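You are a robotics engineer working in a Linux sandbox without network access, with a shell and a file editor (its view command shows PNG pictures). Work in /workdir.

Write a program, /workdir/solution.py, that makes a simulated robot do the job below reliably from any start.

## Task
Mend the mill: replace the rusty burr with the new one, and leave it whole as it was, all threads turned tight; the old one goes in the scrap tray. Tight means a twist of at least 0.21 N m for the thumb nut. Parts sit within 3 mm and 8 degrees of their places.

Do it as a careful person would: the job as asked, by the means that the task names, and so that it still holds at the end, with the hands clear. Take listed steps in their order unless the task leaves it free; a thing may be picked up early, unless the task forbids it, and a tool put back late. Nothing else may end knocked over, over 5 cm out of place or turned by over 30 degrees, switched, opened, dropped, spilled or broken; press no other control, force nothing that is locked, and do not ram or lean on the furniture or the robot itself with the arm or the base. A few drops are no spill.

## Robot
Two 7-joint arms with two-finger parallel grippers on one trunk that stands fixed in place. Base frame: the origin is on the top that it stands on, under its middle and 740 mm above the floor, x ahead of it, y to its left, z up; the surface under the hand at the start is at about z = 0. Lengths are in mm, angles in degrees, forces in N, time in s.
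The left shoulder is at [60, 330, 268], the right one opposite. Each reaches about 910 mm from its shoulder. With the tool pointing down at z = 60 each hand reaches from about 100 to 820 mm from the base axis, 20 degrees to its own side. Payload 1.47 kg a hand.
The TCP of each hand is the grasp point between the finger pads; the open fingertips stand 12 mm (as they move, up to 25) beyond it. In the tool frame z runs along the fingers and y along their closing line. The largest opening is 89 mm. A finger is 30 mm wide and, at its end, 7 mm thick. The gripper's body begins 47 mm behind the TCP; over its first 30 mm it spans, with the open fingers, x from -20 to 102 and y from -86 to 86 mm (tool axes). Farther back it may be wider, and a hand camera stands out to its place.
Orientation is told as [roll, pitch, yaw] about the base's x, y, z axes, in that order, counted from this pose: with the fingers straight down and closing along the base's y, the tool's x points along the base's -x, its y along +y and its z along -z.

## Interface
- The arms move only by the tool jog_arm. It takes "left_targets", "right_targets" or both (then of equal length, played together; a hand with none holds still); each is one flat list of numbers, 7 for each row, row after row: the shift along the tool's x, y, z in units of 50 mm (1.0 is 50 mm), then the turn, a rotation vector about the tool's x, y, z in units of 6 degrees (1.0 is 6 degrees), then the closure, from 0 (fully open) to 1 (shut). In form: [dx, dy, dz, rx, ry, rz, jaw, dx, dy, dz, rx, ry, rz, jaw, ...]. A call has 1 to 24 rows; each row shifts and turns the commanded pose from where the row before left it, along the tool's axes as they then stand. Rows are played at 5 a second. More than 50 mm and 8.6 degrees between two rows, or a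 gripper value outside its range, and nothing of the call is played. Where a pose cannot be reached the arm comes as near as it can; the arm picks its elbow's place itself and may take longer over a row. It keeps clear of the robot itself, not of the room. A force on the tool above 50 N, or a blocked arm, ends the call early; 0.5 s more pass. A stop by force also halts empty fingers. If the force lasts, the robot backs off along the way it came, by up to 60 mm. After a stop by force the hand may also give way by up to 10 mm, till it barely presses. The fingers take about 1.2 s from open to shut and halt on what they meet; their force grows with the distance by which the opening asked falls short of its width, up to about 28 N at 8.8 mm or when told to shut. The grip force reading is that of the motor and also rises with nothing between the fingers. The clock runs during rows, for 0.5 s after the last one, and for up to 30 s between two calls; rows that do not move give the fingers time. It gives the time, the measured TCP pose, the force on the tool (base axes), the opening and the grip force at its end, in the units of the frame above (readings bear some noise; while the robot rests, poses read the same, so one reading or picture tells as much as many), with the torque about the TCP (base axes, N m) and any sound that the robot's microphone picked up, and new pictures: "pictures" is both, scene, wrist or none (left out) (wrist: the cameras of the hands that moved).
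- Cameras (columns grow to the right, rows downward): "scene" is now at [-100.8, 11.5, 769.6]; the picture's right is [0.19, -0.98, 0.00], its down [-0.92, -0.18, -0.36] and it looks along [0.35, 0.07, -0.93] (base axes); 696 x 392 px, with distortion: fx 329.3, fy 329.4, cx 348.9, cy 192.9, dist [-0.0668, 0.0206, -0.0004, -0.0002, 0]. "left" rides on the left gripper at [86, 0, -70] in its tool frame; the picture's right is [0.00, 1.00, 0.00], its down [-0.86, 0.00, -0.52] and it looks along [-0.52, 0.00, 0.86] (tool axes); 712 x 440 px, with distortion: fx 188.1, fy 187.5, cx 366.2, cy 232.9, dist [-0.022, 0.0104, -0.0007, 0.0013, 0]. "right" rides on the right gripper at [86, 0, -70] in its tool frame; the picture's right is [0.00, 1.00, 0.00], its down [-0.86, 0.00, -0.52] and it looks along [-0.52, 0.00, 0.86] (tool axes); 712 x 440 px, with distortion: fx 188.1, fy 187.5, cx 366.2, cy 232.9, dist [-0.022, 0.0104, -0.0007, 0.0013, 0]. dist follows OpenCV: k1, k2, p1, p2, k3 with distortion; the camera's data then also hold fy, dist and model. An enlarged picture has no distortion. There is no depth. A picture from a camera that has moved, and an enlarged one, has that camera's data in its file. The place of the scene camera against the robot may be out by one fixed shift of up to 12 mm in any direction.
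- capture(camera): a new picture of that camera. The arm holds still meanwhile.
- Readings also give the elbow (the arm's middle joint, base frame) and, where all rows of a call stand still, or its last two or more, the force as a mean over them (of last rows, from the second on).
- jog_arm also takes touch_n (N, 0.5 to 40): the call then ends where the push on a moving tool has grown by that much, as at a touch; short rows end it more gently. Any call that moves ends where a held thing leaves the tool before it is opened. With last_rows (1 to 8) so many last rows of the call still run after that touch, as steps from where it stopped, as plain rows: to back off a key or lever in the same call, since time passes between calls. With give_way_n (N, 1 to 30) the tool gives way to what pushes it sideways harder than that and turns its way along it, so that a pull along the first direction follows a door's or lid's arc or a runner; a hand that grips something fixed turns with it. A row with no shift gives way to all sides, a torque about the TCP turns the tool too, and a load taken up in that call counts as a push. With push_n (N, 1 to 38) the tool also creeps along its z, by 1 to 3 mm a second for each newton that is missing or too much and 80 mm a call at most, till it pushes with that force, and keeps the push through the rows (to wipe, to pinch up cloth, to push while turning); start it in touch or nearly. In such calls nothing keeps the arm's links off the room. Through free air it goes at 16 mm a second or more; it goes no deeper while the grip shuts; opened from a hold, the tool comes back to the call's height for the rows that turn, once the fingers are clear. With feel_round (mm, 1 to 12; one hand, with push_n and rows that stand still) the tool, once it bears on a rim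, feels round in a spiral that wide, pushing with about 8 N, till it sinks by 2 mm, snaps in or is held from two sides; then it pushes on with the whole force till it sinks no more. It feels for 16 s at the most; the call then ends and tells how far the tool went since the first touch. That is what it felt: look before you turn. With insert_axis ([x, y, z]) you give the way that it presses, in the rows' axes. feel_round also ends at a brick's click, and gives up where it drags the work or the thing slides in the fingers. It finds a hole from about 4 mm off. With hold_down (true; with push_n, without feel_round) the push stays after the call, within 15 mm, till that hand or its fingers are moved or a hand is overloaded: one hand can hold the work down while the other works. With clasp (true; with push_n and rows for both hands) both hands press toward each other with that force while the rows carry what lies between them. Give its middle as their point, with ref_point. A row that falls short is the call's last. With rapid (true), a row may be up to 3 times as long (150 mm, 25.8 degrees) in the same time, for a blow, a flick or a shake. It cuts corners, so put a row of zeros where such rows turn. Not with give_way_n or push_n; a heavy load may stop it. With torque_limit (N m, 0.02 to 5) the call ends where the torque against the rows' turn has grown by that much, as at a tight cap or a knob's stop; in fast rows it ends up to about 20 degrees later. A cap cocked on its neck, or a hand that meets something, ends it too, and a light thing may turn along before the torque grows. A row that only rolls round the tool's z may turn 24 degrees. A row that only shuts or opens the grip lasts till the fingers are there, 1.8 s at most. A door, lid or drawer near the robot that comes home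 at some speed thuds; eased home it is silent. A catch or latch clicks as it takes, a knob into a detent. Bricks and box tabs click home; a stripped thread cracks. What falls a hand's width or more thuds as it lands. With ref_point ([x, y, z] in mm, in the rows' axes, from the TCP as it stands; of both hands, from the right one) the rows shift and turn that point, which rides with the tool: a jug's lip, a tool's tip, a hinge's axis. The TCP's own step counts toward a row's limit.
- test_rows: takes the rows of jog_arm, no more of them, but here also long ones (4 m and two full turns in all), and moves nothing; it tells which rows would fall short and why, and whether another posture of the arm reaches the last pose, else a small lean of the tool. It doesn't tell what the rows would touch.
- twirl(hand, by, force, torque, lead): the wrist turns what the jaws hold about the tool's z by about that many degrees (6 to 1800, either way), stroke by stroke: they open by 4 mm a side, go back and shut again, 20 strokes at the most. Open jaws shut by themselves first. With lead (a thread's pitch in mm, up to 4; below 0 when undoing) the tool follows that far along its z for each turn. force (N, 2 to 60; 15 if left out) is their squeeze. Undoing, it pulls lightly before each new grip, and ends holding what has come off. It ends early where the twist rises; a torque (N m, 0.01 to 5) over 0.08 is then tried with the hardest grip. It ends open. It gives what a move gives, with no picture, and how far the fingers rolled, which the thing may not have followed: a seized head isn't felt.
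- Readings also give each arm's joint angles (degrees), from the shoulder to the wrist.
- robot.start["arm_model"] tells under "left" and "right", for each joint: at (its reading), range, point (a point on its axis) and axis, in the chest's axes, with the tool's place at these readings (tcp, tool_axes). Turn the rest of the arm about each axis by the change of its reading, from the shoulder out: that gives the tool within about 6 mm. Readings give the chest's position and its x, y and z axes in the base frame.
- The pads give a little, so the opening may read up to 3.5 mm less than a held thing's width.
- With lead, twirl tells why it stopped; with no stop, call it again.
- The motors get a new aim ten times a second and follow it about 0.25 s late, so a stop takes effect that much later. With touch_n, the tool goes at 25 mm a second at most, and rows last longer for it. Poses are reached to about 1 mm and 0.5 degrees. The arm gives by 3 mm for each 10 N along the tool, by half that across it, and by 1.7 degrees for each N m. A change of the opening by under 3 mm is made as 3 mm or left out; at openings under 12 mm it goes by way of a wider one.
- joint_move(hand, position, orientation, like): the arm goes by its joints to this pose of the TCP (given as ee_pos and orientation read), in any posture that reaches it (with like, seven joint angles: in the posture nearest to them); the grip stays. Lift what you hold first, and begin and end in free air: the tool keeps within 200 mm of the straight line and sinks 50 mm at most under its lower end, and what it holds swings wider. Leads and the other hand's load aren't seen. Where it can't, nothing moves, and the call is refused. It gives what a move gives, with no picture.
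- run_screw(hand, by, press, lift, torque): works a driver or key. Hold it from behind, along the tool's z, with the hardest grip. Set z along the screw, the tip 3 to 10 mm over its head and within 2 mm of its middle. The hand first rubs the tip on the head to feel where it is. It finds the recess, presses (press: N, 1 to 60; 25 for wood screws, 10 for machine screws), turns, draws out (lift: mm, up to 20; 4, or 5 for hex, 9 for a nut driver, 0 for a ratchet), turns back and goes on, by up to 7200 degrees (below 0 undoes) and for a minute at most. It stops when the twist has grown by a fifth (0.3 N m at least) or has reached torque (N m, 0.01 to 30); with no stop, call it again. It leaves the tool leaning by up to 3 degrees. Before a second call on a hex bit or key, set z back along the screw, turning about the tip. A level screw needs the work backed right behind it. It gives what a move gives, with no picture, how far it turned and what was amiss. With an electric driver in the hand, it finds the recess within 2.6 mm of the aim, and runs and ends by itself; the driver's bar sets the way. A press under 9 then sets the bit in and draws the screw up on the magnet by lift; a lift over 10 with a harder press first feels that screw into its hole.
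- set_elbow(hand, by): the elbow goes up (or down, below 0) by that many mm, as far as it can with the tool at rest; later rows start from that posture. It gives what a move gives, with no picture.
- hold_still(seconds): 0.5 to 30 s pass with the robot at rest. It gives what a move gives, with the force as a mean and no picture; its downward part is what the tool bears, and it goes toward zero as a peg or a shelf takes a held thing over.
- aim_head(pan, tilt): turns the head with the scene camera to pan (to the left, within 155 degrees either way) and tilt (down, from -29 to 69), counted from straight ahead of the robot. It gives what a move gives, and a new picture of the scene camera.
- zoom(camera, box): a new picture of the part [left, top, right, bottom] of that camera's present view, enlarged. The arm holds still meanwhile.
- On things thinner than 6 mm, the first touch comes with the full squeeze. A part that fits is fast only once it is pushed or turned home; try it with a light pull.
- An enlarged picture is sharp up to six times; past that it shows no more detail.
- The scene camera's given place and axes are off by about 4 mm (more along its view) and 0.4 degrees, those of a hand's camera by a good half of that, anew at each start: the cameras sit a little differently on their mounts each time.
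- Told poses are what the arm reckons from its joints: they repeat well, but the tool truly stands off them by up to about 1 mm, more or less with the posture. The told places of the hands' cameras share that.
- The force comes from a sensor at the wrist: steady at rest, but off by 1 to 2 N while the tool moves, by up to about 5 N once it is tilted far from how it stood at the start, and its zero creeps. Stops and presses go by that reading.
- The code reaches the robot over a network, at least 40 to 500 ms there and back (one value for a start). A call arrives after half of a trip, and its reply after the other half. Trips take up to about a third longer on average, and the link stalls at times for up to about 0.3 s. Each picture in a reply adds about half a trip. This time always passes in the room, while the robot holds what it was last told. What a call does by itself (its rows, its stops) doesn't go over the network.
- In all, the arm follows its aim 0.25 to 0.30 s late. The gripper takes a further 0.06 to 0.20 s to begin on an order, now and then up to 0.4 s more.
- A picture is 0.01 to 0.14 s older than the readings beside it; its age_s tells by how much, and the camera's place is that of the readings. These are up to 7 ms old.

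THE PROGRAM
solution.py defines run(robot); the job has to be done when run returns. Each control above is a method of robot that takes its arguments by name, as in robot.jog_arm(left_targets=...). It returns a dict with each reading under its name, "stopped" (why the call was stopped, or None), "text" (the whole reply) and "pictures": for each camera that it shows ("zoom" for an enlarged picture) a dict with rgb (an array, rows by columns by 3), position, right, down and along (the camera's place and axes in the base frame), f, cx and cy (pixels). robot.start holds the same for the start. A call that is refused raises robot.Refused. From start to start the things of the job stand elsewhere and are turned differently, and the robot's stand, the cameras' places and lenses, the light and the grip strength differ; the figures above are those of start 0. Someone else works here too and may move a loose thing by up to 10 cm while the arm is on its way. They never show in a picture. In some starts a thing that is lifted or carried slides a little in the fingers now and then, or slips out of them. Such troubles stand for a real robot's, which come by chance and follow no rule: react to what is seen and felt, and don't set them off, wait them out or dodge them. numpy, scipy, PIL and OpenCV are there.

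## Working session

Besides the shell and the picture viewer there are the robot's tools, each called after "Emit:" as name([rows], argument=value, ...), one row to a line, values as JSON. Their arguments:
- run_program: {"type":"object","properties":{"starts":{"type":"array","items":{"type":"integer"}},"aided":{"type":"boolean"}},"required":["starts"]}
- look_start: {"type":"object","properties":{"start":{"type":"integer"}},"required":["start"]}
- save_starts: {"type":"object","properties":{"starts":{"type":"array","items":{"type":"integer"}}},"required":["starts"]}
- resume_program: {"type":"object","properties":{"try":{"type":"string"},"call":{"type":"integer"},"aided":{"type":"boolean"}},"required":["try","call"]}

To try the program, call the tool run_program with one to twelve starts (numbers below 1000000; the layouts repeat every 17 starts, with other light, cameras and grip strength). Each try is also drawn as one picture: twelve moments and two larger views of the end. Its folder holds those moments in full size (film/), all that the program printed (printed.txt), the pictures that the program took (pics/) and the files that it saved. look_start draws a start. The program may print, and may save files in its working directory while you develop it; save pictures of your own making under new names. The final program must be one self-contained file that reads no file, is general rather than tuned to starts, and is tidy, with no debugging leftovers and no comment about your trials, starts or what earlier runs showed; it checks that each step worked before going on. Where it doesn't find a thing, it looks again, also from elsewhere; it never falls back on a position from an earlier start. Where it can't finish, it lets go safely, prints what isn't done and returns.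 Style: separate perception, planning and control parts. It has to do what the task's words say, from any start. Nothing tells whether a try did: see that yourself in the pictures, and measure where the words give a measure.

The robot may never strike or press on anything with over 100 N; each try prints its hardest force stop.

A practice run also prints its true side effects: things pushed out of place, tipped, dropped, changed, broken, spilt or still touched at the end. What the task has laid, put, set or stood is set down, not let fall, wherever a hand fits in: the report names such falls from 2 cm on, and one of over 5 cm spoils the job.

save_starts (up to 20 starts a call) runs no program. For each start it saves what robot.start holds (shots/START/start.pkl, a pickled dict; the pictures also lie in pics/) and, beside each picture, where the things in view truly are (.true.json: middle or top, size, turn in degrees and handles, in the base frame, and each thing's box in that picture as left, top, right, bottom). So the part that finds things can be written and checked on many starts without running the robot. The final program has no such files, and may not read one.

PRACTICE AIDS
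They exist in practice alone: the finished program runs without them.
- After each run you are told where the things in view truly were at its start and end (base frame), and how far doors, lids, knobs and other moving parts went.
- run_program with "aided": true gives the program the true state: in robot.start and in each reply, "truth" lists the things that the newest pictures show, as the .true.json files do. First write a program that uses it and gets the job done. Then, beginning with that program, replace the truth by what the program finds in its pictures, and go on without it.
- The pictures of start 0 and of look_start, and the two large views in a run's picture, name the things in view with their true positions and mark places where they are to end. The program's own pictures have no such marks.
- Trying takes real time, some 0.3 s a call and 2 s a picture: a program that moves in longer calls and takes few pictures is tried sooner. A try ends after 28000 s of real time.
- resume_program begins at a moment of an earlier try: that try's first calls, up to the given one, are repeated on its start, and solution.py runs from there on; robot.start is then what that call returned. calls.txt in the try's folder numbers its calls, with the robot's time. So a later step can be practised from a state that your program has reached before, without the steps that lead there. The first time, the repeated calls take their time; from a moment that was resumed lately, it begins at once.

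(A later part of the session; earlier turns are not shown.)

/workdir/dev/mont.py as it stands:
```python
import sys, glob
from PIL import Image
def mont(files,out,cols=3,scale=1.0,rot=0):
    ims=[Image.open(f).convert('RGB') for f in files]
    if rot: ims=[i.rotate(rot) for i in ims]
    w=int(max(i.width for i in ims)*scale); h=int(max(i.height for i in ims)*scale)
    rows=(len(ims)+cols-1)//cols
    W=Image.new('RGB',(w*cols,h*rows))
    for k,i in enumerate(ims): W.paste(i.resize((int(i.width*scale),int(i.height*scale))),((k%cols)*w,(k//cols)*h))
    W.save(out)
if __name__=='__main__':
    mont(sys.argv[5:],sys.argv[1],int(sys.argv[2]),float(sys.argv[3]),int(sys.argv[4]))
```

View /tmp/bush.png

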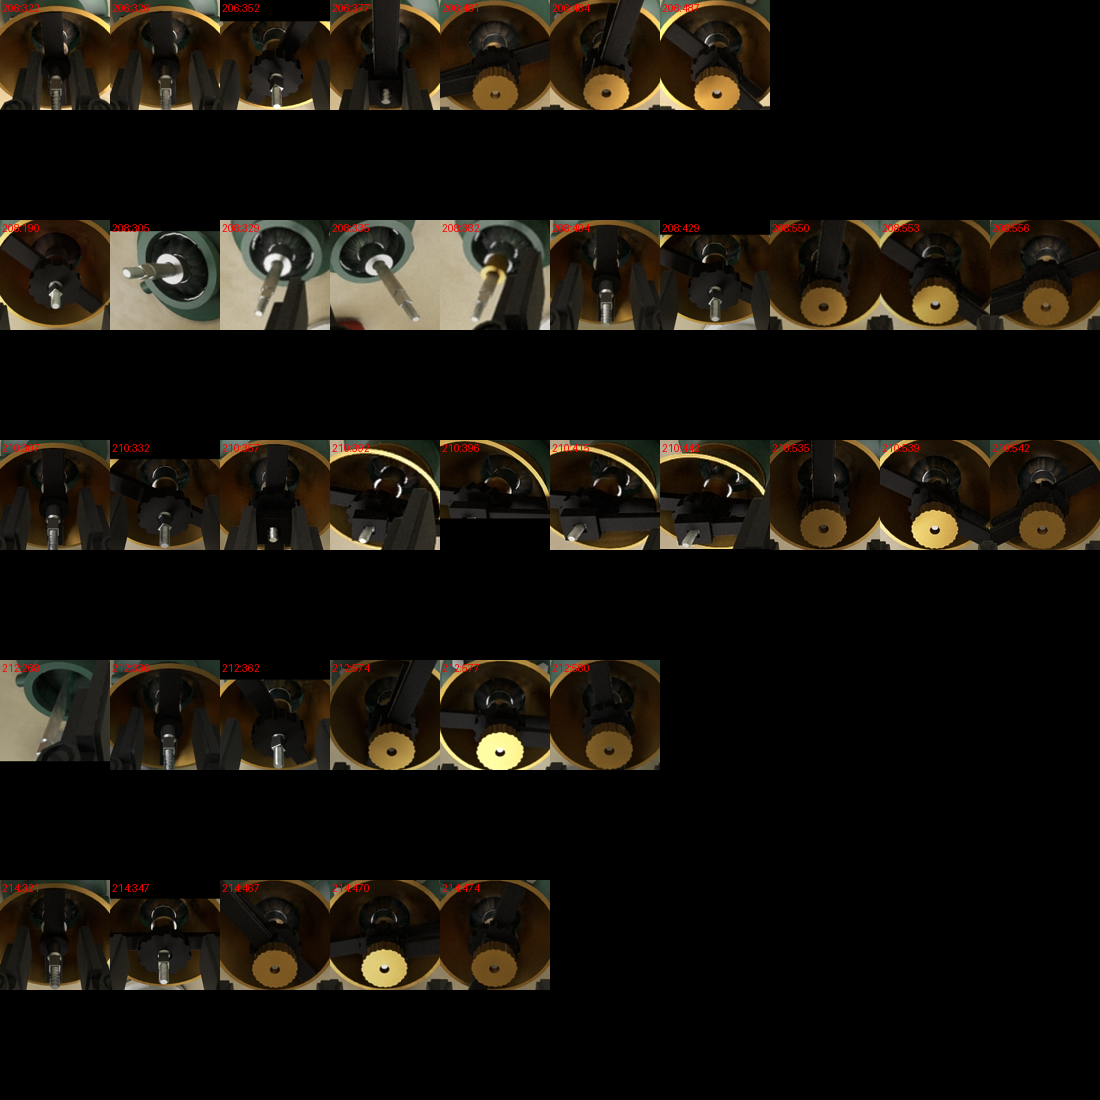

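Emit:
run_program(starts=[217,218,219,220,221,222,223,224,225,226,227,228])

```text
start 217: the program ran to its end; ended at 860 s after 535 calls; force stops 0; side effects: none; picture: runs/077_start217/film.png
truly, at the start (base frame, mm): new burr middle [229.0, 327.0, 20.0], turned -177.0 degrees; brass bush middle [150.0, 62.0, 74.0], turned -135.0 degrees; brass hopper middle [150.0, 62.0, 68.0], turned -135.0 degrees; notched collar middle [150.0, 62.0, 96.0], turned -135.0 degrees; mill crank middle [118.0, 30.0, 121.0], turned -135.0 degrees; thumb nut middle [150.0, 62.0, 118.0], turned -135.0 degrees; rusty burr middle [150.0, 62.0, 46.0], turned -135.0 degrees; scrap tray top [306.0, 227.0, 4.0], turned -117.0 degrees; leaflet middle [521.0, 35.0, 133.0], turned -126.0 degrees; scrap tray middle [306.0, 227.0, 13.0], turned -117.0 degrees
truly, at the end (base frame, mm): new burr middle [150.0, 62.0, 46.0], turned -98.0 degrees; brass bush middle [150.0, 62.0, 74.0], turned -141.0 degrees; brass hopper middle [150.0, 62.0, 68.0], turned -136.0 degrees; notched collar middle [150.0, 62.0, 96.0], turned -137.0 degrees; mill crank middle [117.0, 31.0, 121.0], turned -137.0 degrees; thumb nut middle [150.0, 62.0, 118.0], turned -83.0 degrees; rusty burr middle [305.0, 227.0, 24.0], turned -91.0 degrees; scrap tray top [306.0, 227.0, 4.0], turned -117.0 degrees; scrap tray middle [306.0, 227.0, 13.0], turned -117.0 degrees; leaflet middle [521.0, 35.0, 133.0], turned -126.0 degrees
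Setback: the fingers are not round the new burr
The mill is mended.

start 218: the program ran to its end; ended at 708 s after 444 calls; force stops 0; side effects: none; picture: runs/077_start218/film.png
truly, at the start (base frame, mm): new burr middle [110.0, -7.0, 20.0], turned -101.0 degrees; brass hopper middle [262.0, -250.0, 68.0], turned -90.0 degrees; notched collar middle [262.0, -250.0, 96.0], turned -90.0 degrees; mill crank middle [262.0, -295.0, 121.0], turned -90.0 degrees; thumb nut middle [262.0, -250.0, 118.0], turned -90.0 degrees; rusty burr middle [262.0, -250.0, 46.0], turned -90.0 degrees; scrap tray top [189.0, 155.0, 4.0], turned -124.0 degrees; leaflet middle [493.0, 1.0, 133.0], turned -78.0 degrees; scrap tray middle [189.0, 155.0, 13.0], turned -124.0 degrees
truly, at the end (base frame, mm): new burr middle [262.0, -250.0, 46.0], turned -101.0 degrees; brass hopper middle [262.0, -250.0, 68.0], turned -90.0 degrees; notched collar middle [262.0, -250.0, 96.0], turned -90.0 degrees; mill crank middle [262.0, -295.0, 121.0], turned -90.0 degrees; thumb nut middle [262.0, -250.0, 118.0], turned 112.0 degrees; rusty burr middle [185.0, 153.0, 24.0], turned -28.0 degrees; scrap tray top [189.0, 155.0, 4.0], turned -124.0 degrees; scrap tray middle [189.0, 155.0, 13.0], turned -124.0 degrees
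Setback: the fingers are not round the bush
The mill is mended.

start 219: the program ran to its end; ended at 767 s after 480 calls; force stops 0; side effects: none; picture: runs/077_start219/film.png
truly, at the start (base frame, mm): new burr middle [167.0, 118.0, 20.0], turned 39.0 degrees; brass bush middle [212.0, -200.0, 74.0], turned -90.0 degrees; brass hopper middle [212.0, -200.0, 68.0], turned -90.0 degrees; notched collar middle [212.0, -200.0, 96.0], turned -90.0 degrees; mill crank middle [212.0, -245.0, 121.0], turned -90.0 degrees; thumb nut middle [212.0, -200.0, 118.0], turned -90.0 degrees; rusty burr middle [212.0, -200.0, 46.0], turned -90.0 degrees; scrap tray top [140.0, -18.0, 4.0], turned -22.0 degrees; leaflet middle [501.0, 38.0, 133.0], turned -76.0 degrees
truly, at the end (base frame, mm): new burr middle [212.0, -200.0, 46.0], turned -21.0 degrees; brass hopper middle [212.0, -200.0, 68.0], turned -89.0 degrees; notched collar middle [212.0, -200.0, 96.0], turned -91.0 degrees; mill crank middle [211.0, -245.0, 121.0], turned -92.0 degrees; thumb nut middle [212.0, -200.0, 118.0], turned 102.0 degrees; rusty burr middle [162.0, -24.0, 24.0], turned -119.0 degrees; scrap tray top [140.0, -18.0, 4.0], turned -22.0 degrees; scrap tray middle [140.0, -18.0, 13.0], turned -22.0 degrees
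Setback: stopped in row 6 (right hand): the held thing left the tool; the commanded pose is now the measured one
Setback: stopped in row 5 (right hand): the held thing left the tool; the commanded pose is now the measured one
The mill is mended.

start 220: the program ran to its end; ended at 2036 s after 1167 calls; force stops 0; side effects: none; picture: runs/077_start220/film.png
truly, at the start (base frame, mm): new burr middle [266.0, -172.0, 20.0], turned 16.0 degrees; brass bush middle [212.0, -300.0, 74.0], turned -90.0 degrees; brass hopper middle [212.0, -300.0, 68.0], turned -90.0 degrees; notched collar middle [212.0, -300.0, 96.0], turned -90.0 degrees; mill crank middle [212.0, -345.0, 121.0], turned -90.0 degrees; thumb nut middle [212.0, -300.0, 118.0], turned -90.0 degrees; rusty burr middle [212.0, -300.0, 46.0], turned -90.0 degrees; scrap tray top [188.0, 94.0, 4.0], turned -89.0 degrees; leaflet middle [492.0, -125.0, 133.0], turned -98.0 degrees; scrap tray middle [188.0, 94.0, 13.0], turned -89.0 degrees
truly, at the end (base frame, mm): new burr middle [211.0, -300.0, 46.0], turned -74.0 degrees; brass bush middle [212.0, -300.0, 74.0], turned -48.0 degrees; brass hopper middle [212.0, -300.0, 68.0], turned -90.0 degrees; notched collar middle [212.0, -300.0, 96.0], turned -61.0 degrees; mill crank middle [211.0, -345.0, 121.0], turned -92.0 degrees; thumb nut middle [212.0, -300.0, 118.0], turned 31.0 degrees; rusty burr middle [190.0, 87.0, 24.0], turned -30.0 degrees; scrap tray top [188.0, 94.0, 4.0], turned -89.0 degrees; scrap tray middle [188.0, 94.0, 13.0], turned -89.0 degrees
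Setback: stopped in row 6 (right hand): the held thing left the tool; the commanded pose is now the measured one
Setback: stopped in row 5 (right hand): the held thing left the tool; the commanded pose is now the measured one
Setback: the camera does not show the crank
Setback: stopped in row 16 (right hand): the held thing left the tool; the commanded pose is now the measured one
Setback: the left hand finds no way to its place for the thumb nut
Setback: the left hand finds no way to its place for the thumb nut
Setback: the camera does not show the thumb nut
Setback: the fingers did not meet the thumb nut
Setback: the fingers did not meet the thumb nut
Setback: the fingers did not meet the thumb nut
Setback: the fingers did not meet the thumb nut
Setback: the thumb nut is nowhere to be had
Setback: the fingers did not meet the thumb nut
Setback: the camera does not show the thumb nut
Setback: the fingers did not meet the thumb nut
Setback: the fingers touched something over the thumb nut
Setback: the fingers touched something over the thumb nut
Setback: the camera does not show the thumb nut
Setback: stopped in row 16 (right hand): the held thing left the tool; the commanded pose is now the measured one
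The mill is mended.

start 221: the program ran to its end; ended at 902 s after 494 calls; force stops 0; side effects: none; picture: runs/077_start221/film.png
truly, at the start (base frame, mm): new burr middle [105.0, -14.0, 20.0], turned -28.0 degrees; brass hopper middle [212.0, -100.0, 68.0], turned -90.0 degrees; notched collar middle [212.0, -100.0, 96.0], turned -90.0 degrees; mill crank middle [212.0, -145.0, 121.0], turned -90.0 degrees; thumb nut middle [212.0, -100.0, 118.0], turned -90.0 degrees; rusty burr middle [212.0, -100.0, 46.0], turned -90.0 degrees; scrap tray top [247.0, 167.0, 4.0], turned 88.0 degrees; leaflet middle [512.0, -68.0, 133.0], turned -92.0 degrees; scrap tray middle [247.0, 167.0, 13.0], turned 88.0 degrees
truly, at the end (base frame, mm): new burr middle [212.0, -100.0, 46.0], turned 2.0 degrees; brass hopper middle [213.0, -100.0, 68.0], turned -90.0 degrees; notched collar middle [212.0, -100.0, 96.0], turned -91.0 degrees; mill crank middle [211.0, -145.0, 121.0], turned -92.0 degrees; thumb nut middle [212.0, -100.0, 118.0], turned 112.0 degrees; rusty burr middle [248.0, 167.0, 24.0], turned -98.0 degrees; scrap tray top [247.0, 167.0, 4.0], turned 88.0 degrees; scrap tray middle [247.0, 167.0, 13.0], turned 88.0 degrees; leaflet middle [512.0, -68.0, 133.0], turned -92.0 degrees
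Setback: stopped in row 6 (right hand): the held thing left the tool; the commanded pose is now the measured one
Setback: stopped in row 8 (right hand): the held thing left the tool; the commanded pose is now the measured one
The mill is mended.

start 222: the program ran to its end; ended at 937 s after 540 calls; force stops 0; side effects: none; picture: runs/077_start222/film.png
truly, at the start (base frame, mm): new burr middle [146.0, 200.0, 20.0], turned -38.0 degrees; brass hopper middle [150.0, 62.0, 68.0], turned -135.0 degrees; notched collar middle [150.0, 62.0, 96.0], turned -135.0 degrees; mill crank middle [118.0, 30.0, 121.0], turned -135.0 degrees; thumb nut middle [150.0, 62.0, 118.0], turned -135.0 degrees; rusty burr middle [150.0, 62.0, 46.0], turned -135.0 degrees; scrap tray top [272.0, 233.0, 4.0], turned 127.0 degrees; leaflet middle [487.0, 76.0, 133.0], turned -116.0 degrees; scrap tray middle [272.0, 233.0, 13.0], turned 127.0 degrees
truly, at the end (base frame, mm): new burr middle [150.0, 62.0, 46.0], turned -176.0 degrees; brass bush middle [150.0, 62.0, 74.0], turned -143.0 degrees; brass hopper middle [150.0, 62.0, 68.0], turned -135.0 degrees; notched collar middle [150.0, 62.0, 96.0], turned -137.0 degrees; mill crank middle [117.0, 31.0, 121.0], turned -137.0 degrees; thumb nut middle [150.0, 62.0, 118.0], turned -81.0 degrees; rusty burr middle [273.0, 234.0, 24.0], turned -61.0 degrees; scrap tray top [272.0, 233.0, 4.0], turned 127.0 degrees; leaflet middle [487.0, 76.0, 133.0], turned -116.0 degrees; scrap tray middle [272.0, 233.0, 13.0], turned 127.0 degrees
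Setback: the fingers are not round the new burr
The mill is mended.

start 223: the program ran to its end; ended at 749 s after 428 calls; force stops 0; side effects: none; picture: runs/077_start223/film.png
truly, at the start (base frame, mm): new burr middle [268.0, 41.0, 20.0], turned 11.0 degrees; brass hopper middle [212.0, -100.0, 68.0], turned -90.0 degrees; notched collar middle [212.0, -100.0, 96.0], turned -90.0 degrees; mill crank middle [212.0, -145.0, 121.0], turned -90.0 degrees; thumb nut middle [212.0, -100.0, 118.0], turned -90.0 degrees; rusty burr middle [212.0, -100.0, 46.0], turned -90.0 degrees; scrap tray top [253.0, 323.0, 4.0], turned 141.0 degrees; leaflet middle [512.0, 31.0, 133.0], turned -75.0 degrees; scrap tray middle [253.0, 323.0, 13.0], turned 141.0 degrees
truly, at the end (base frame, mm): new burr middle [212.0, -100.0, 46.0], turned -19.0 degrees; brass hopper middle [212.0, -100.0, 68.0], turned -90.0 degrees; notched collar middle [212.0, -100.0, 96.0], turned -90.0 degrees; mill crank middle [212.0, -145.0, 121.0], turned -90.0 degrees; thumb nut middle [212.0, -100.0, 118.0], turned 115.0 degrees; rusty burr middle [262.0, 320.0, 24.0], turned -92.0 degrees; scrap tray top [253.0, 323.0, 4.0], turned 141.0 degrees; leaflet middle [512.0, 31.0, 133.0], turned -75.0 degrees
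The mill is mended.

start 224: the program ran to its end; ended at 808 s after 500 calls; force stops 0; side effects: none; picture: runs/077_start224/film.png
truly, at the start (base frame, mm): new burr middle [479.0, 273.0, 20.0], turned 60.0 degrees; brass hopper middle [150.0, 62.0, 68.0], turned -135.0 degrees; notched collar middle [150.0, 62.0, 96.0], turned -135.0 degrees; mill crank middle [118.0, 30.0, 121.0], turned -135.0 degrees; thumb nut middle [150.0, 62.0, 118.0], turned -135.0 degrees; rusty burr middle [150.0, 62.0, 46.0], turned -135.0 degrees; scrap tray top [279.0, 200.0, 4.0], turned -46.0 degrees; leaflet middle [524.0, 65.0, 133.0], turned -141.0 degrees; scrap tray middle [279.0, 200.0, 13.0], turned -46.0 degrees
truly, at the end (base frame, mm): new burr middle [150.0, 62.0, 46.0], turned -45.0 degrees; brass bush middle [150.0, 62.0, 74.0], turned -80.0 degrees; brass hopper middle [150.0, 62.0, 68.0], turned -136.0 degrees; notched collar middle [150.0, 62.0, 96.0], turned -138.0 degrees; mill crank middle [117.0, 32.0, 121.0], turned -137.0 degrees; thumb nut middle [150.0, 62.0, 118.0], turned -84.0 degrees; rusty burr middle [278.0, 197.0, 24.0], turned -61.0 degrees; scrap tray top [279.0, 200.0, 4.0], turned -46.0 degrees; scrap tray middle [279.0, 200.0, 13.0], turned -46.0 degrees; leaflet middle [524.0, 65.0, 133.0], turned -141.0 degrees
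Setback: the fingers are not round the bush
The mill is mended.

start 225: the program ran to its end; ended at 707 s after 433 calls; force stops 0; side effects: none; picture: runs/077_start225/film.png
truly, at the start (base frame, mm): new burr middle [203.0, 129.0, 20.0], turned 59.0 degrees; brass hopper middle [212.0, -200.0, 68.0], turned -90.0 degrees; notched collar middle [212.0, -200.0, 96.0], turned -90.0 degrees; mill crank middle [212.0, -245.0, 121.0], turned -90.0 degrees; thumb nut middle [212.0, -200.0, 118.0], turned -90.0 degrees; rusty burr middle [212.0, -200.0, 46.0], turned -90.0 degrees; scrap tray top [165.0, -3.0, 4.0], turned -155.0 degrees; leaflet middle [513.0, -74.0, 133.0], turned -83.0 degrees; scrap tray middle [165.0, -3.0, 13.0], turned -155.0 degrees
truly, at the end (base frame, mm): new burr middle [212.0, -200.0, 46.0], turned 0.0 degrees; brass hopper middle [212.0, -200.0, 68.0], turned -90.0 degrees; notched collar middle [212.0, -200.0, 96.0], turned -93.0 degrees; mill crank middle [211.0, -245.0, 121.0], turned -92.0 degrees; thumb nut middle [212.0, -200.0, 118.0], turned 99.0 degrees; rusty burr middle [167.0, -4.0, 24.0], turned -119.0 degrees; scrap tray top [165.0, -3.0, 4.0], turned -155.0 degrees; scrap tray middle [165.0, -3.0, 13.0], turned -155.0 degrees; leaflet middle [513.0, -74.0, 133.0], turned -83.0 degrees
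The mill is mended.

start 226: the program ran to its end; ended at 828 s after 518 calls; force stops 0; side effects: none; picture: runs/077_start226/film.png
truly, at the start (base frame, mm): new burr middle [215.0, -94.0, 20.0], turned 111.0 degrees; brass bush middle [212.0, -250.0, 74.0], turned -90.0 degrees; brass hopper middle [212.0, -250.0, 68.0], turned -90.0 degrees; notched collar middle [212.0, -250.0, 96.0], turned -90.0 degrees; mill crank middle [212.0, -295.0, 121.0], turned -90.0 degrees; thumb nut middle [212.0, -250.0, 118.0], turned -90.0 degrees; rusty burr middle [212.0, -250.0, 46.0], turned -90.0 degrees; scrap tray top [115.0, 166.0, 4.0], turned -3.0 degrees; leaflet middle [504.0, -85.0, 133.0], turned -94.0 degrees
truly, at the end (base frame, mm): new burr middle [212.0, -251.0, 46.0], turned 82.0 degrees; brass bush middle [212.0, -250.0, 74.0], turned -89.0 degrees; brass hopper middle [212.0, -250.0, 68.0], turned -89.0 degrees; notched collar middle [212.0, -250.0, 96.0], turned -91.0 degrees; mill crank middle [211.0, -295.0, 121.0], turned -92.0 degrees; thumb nut middle [212.0, -250.0, 118.0], turned 116.0 degrees; rusty burr middle [115.0, 165.0, 24.0], turned -53.0 degrees; scrap tray top [115.0, 166.0, 4.0], turned -3.0 degrees; scrap tray middle [115.0, 166.0, 13.0], turned -3.0 degrees
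Setback: stopped in row 6 (right hand): the held thing left the tool; the commanded pose is now the measured one
Setback: stopped in row 7 (right hand): the held thing left the tool; the commanded pose is now the measured one
The mill is mended.

start 227: the program ran to its end; ended at 727 s after 442 calls; force stops 0; side effects: none; picture: runs/077_start227/film.png
truly, at the start (base frame, mm): new burr middle [163.0, -8.0, 20.0], turned -109.0 degrees; brass bush middle [262.0, -200.0, 74.0], turned -90.0 degrees; brass hopper middle [262.0, -200.0, 68.0], turned -90.0 degrees; notched collar middle [262.0, -200.0, 96.0], turned -90.0 degrees; mill crank middle [262.0, -245.0, 121.0], turned -90.0 degrees; thumb nut middle [262.0, -200.0, 118.0], turned -90.0 degrees; rusty burr middle [262.0, -200.0, 46.0], turned -90.0 degrees; scrap tray top [238.0, 202.0, 4.0], turned -80.0 degrees; leaflet middle [523.0, 43.0, 133.0], turned -71.0 degrees; scrap tray middle [238.0, 202.0, 13.0], turned -80.0 degrees
truly, at the end (base frame, mm): new burr middle [262.0, -200.0, 46.0], turned -82.0 degrees; brass bush middle [262.0, -199.0, 74.0], turned -89.0 degrees; brass hopper middle [263.0, -200.0, 68.0], turned -90.0 degrees; notched collar middle [262.0, -200.0, 96.0], turned -92.0 degrees; mill crank middle [261.0, -245.0, 121.0], turned -92.0 degrees; thumb nut middle [262.0, -200.0, 118.0], turned 110.0 degrees; rusty burr middle [234.0, 201.0, 24.0], turned -59.0 degrees; scrap tray top [238.0, 202.0, 4.0], turned -80.0 degrees; scrap tray middle [238.0, 202.0, 13.0], turned -80.0 degrees; leaflet middle [523.0, 43.0, 133.0], turned -71.0 degrees
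Setback: the fingers are not round the hopper
The mill is mended.

start 228: the program ran to its end; ended at 788 s after 426 calls; force stops 0; side effects: none; picture: runs/077_start228/film.png
truly, at the start (base frame, mm): new burr middle [222.0, -23.0, 20.0], turned -86.0 degrees; brass bush middle [262.0, -200.0, 74.0], turned -90.0 degrees; brass hopper middle [262.0, -200.0, 68.0], turned -90.0 degrees; notched collar middle [262.0, -200.0, 96.0], turned -90.0 degrees; mill crank middle [262.0, -245.0, 121.0], turned -90.0 degrees; thumb nut middle [262.0, -200.0, 118.0], turned -90.0 degrees; rusty burr middle [262.0, -200.0, 46.0], turned -90.0 degrees; scrap tray top [159.0, 150.0, 4.0], turned -92.0 degrees; leaflet middle [561.0, -136.0, 133.0], turned -108.0 degrees
truly, at the end (base frame, mm): new burr middle [262.0, -200.0, 46.0], turned -117.0 degrees; brass bush middle [262.0, -200.0, 74.0], turned -86.0 degrees; brass hopper middle [262.0, -200.0, 68.0], turned -90.0 degrees; notched collar middle [262.0, -200.0, 96.0], turned -91.0 degrees; mill crank middle [261.0, -245.0, 121.0], turned -92.0 degrees; thumb nut middle [262.0, -200.0, 118.0], turned 110.0 degrees; rusty burr middle [166.0, 140.0, 24.0], turned -29.0 degrees; scrap tray top [159.0, 150.0, 4.0], turned -92.0 degrees; scrap tray middle [159.0, 150.0, 13.0], turned -92.0 degrees
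The mill is mended.
```

View /workdir/runs/077_start220/film.png

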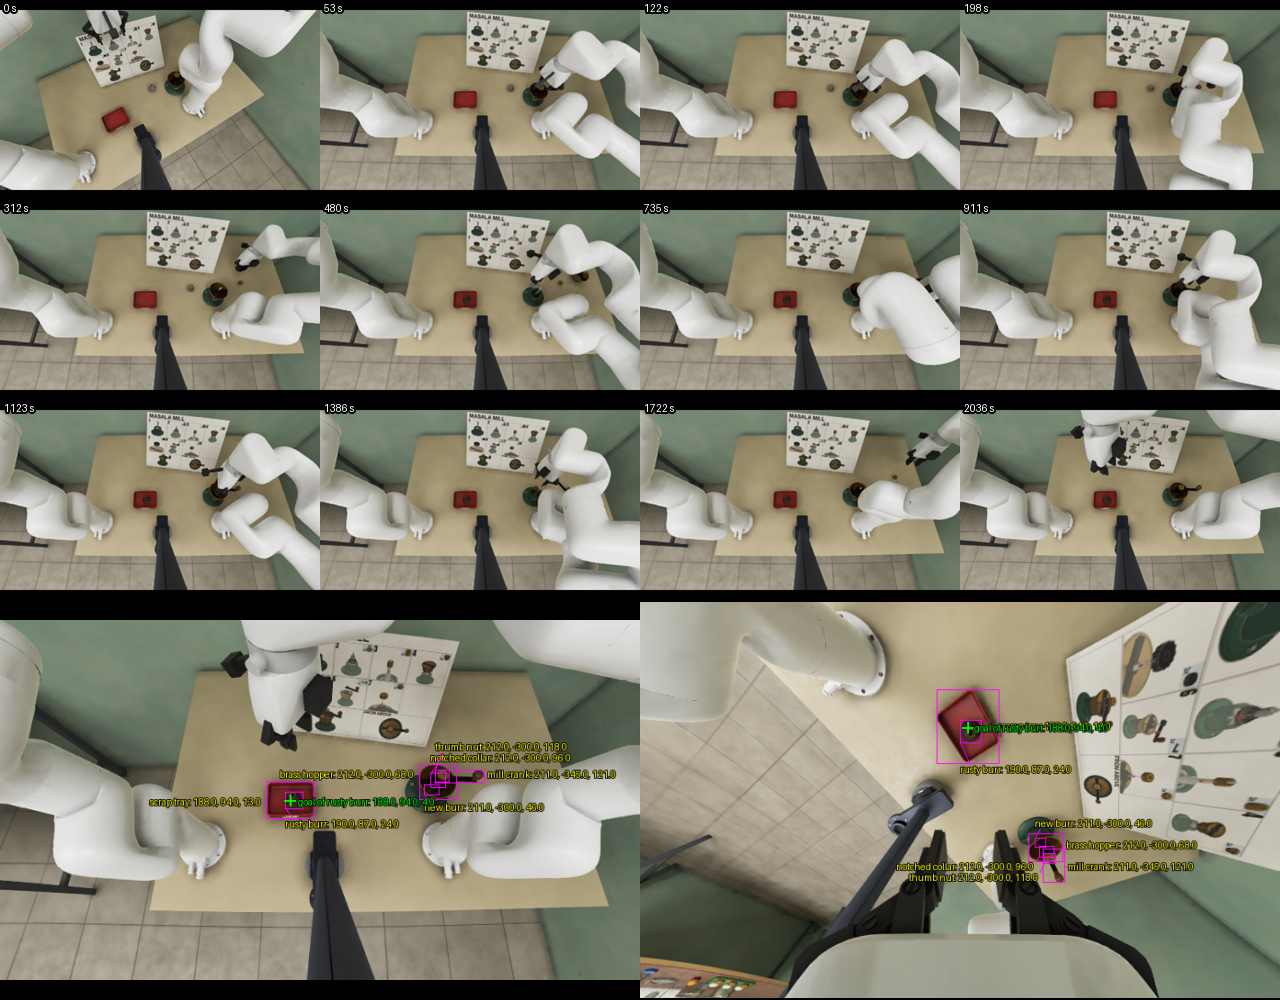

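```bash
cd /workdir && ls runs/077_start220/pics/*.png | wc -l && ls runs/077_start220/pics | grep png | tr '\n' ' ' && cat dev/pc.py
```

```text
133
000_left.png 000_right.png 000_scene.png 008_scene.png 009_zoom.png 010_zoom.png 014_right.png 020_zoom.png 028_zoom.png 031_zoom.png 035_zoom.png 039_zoom.png 042_zoom.png 054_zoom.png 057_zoom.png 061_zoom.png 065_zoom.png 068_zoom.png 1008_zoom.png 1011_zoom.png 1020_zoom.png 1026_zoom.png 1029_zoom.png 1038_zoom.png 1046_zoom.png 1052_zoom.png 1055_zoom.png 1071_zoom.png 1077_zoom.png 1080_zoom.png 1093_zoom.png 1097_zoom.png 1123_zoom.png 1128_zoom.png 1134_zoom.png 1137_zoom.png 1214_zoom.png 1217_zoom.png 1221_zoom.png 1231_zoom.png 1233_zoom.png 175_zoom.png 275_zoom.png 285_zoom.png 291_zoom.png 294_zoom.png 313_zoom.png 321_zoom.png 324_zoom.png 343_zoom.png 350_zoom.png 353_zoom.png 364_zoom.png 372_zoom.png 378_zoom.png 381_zoom.png 391_zoom.png 399_zoom.png 406_zoom.png 409_zoom.png 421_zoom.png 426_zoom.png 431_zoom.png 433_zoom.png 441_zoom.png 446_zoom.png 475_zoom.png 479_zoom.png 486_zoom.png 489_zoom.png 499_zoom.png 510_zoom.png 516_zoom.png 519_zoom.png 534_zoom.png 536_zoom.png 591_zoom.png 596_zoom.png 600_zoom.png 604_zoom.png 621_zoom.png 623_zoom.png 628_zoom.png 630_zoom.png 634_zoom.png 636_zoom.png 658_zoom.png 663_zoom.png 667_zoom.png 687_zoom.png 691_zoom.png 695_zoom.png 713_zoom.png 717_zoom.png 721_zoom.png 785_zoom.png 787_zoom.png 791_zoom.png 793_zoom.png 797_zoom.png 799_zoom.png 818_zoom.png 825_zoom.png 827_zoom.png 832_zoom.png 834_zoom.png 838_zoom.png 840_zoom.png 858_zoom.png 862_zoom.png 866_zoom.png 884_zoom.png 888_zoom.png 892_zoom.png 911_zoom.png 915_zoom.png 919_zoom.png 926_scene.png 927_zoom.png 928_zoom.png 929_zoom.png 930_zoom.png 931_zoom.png 932_zoom.png 933_zoom.png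 940_zoom.png 947_zoom.png 953_zoom.png 959_zoom.png 984_zoom.png 990_zoom.png 996_zoom.png 999_zoom.png # pc.py run cols scale call...: the pictures that these calls took
import sys,glob,re,subprocess
d='/workdir/runs/'+sys.argv[1]
calls=[l.split() for l in open(d+'/calls.txt') if l[:1].isdigit()]
shots=[int(c[0]) for c in calls if c[3] in('zoom','capture','aim_head')]
files=[f for f in sorted(glob.glob(d+'/pics/*.png'),key=lambda f:int(f.split('/')[-1].split('_')[0])) if not f.split('/')[-1].startswith('000')]
shots=shots[len(shots)-len(files):]
pick=[files[max(i for i,s in enumerate(shots) if s<=int(c))] for c in sys.argv[4:]]
print([f.split('/')[-1] for f in pick])
subprocess.run(['python3','/workdir/dev/mont.py','/tmp/a.png',sys.argv[2],sys.argv[3],'0',*pick])
```

```bash
cd /workdir && python3 - <<'E'
from PIL import Image, ImageDraw
import glob, os
names=[536,591,596,600,604,621,623,628,630,634,636,658,663,667,687,695,713,785,793,818,827,858,884,911,940,947,953,959,984,990,996,1008,1020,1026,1038,1046]
W,H=260,161
o=Image.new('RGB',(6*W,6*H))
for i,n in enumerate(names):
    im=Image.open(f'runs/077_start220/pics/{n}_zoom.png').convert('RGB').resize((W,H),Image.LANCZOS)
    ImageDraw.Draw(im).text((2,2),str(n),fill=(255,0,0)); o.paste(im,(W*(i%6),H*(i//6)))
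o.save('/tmp/a.png')
E
```

```text
(no output)
```

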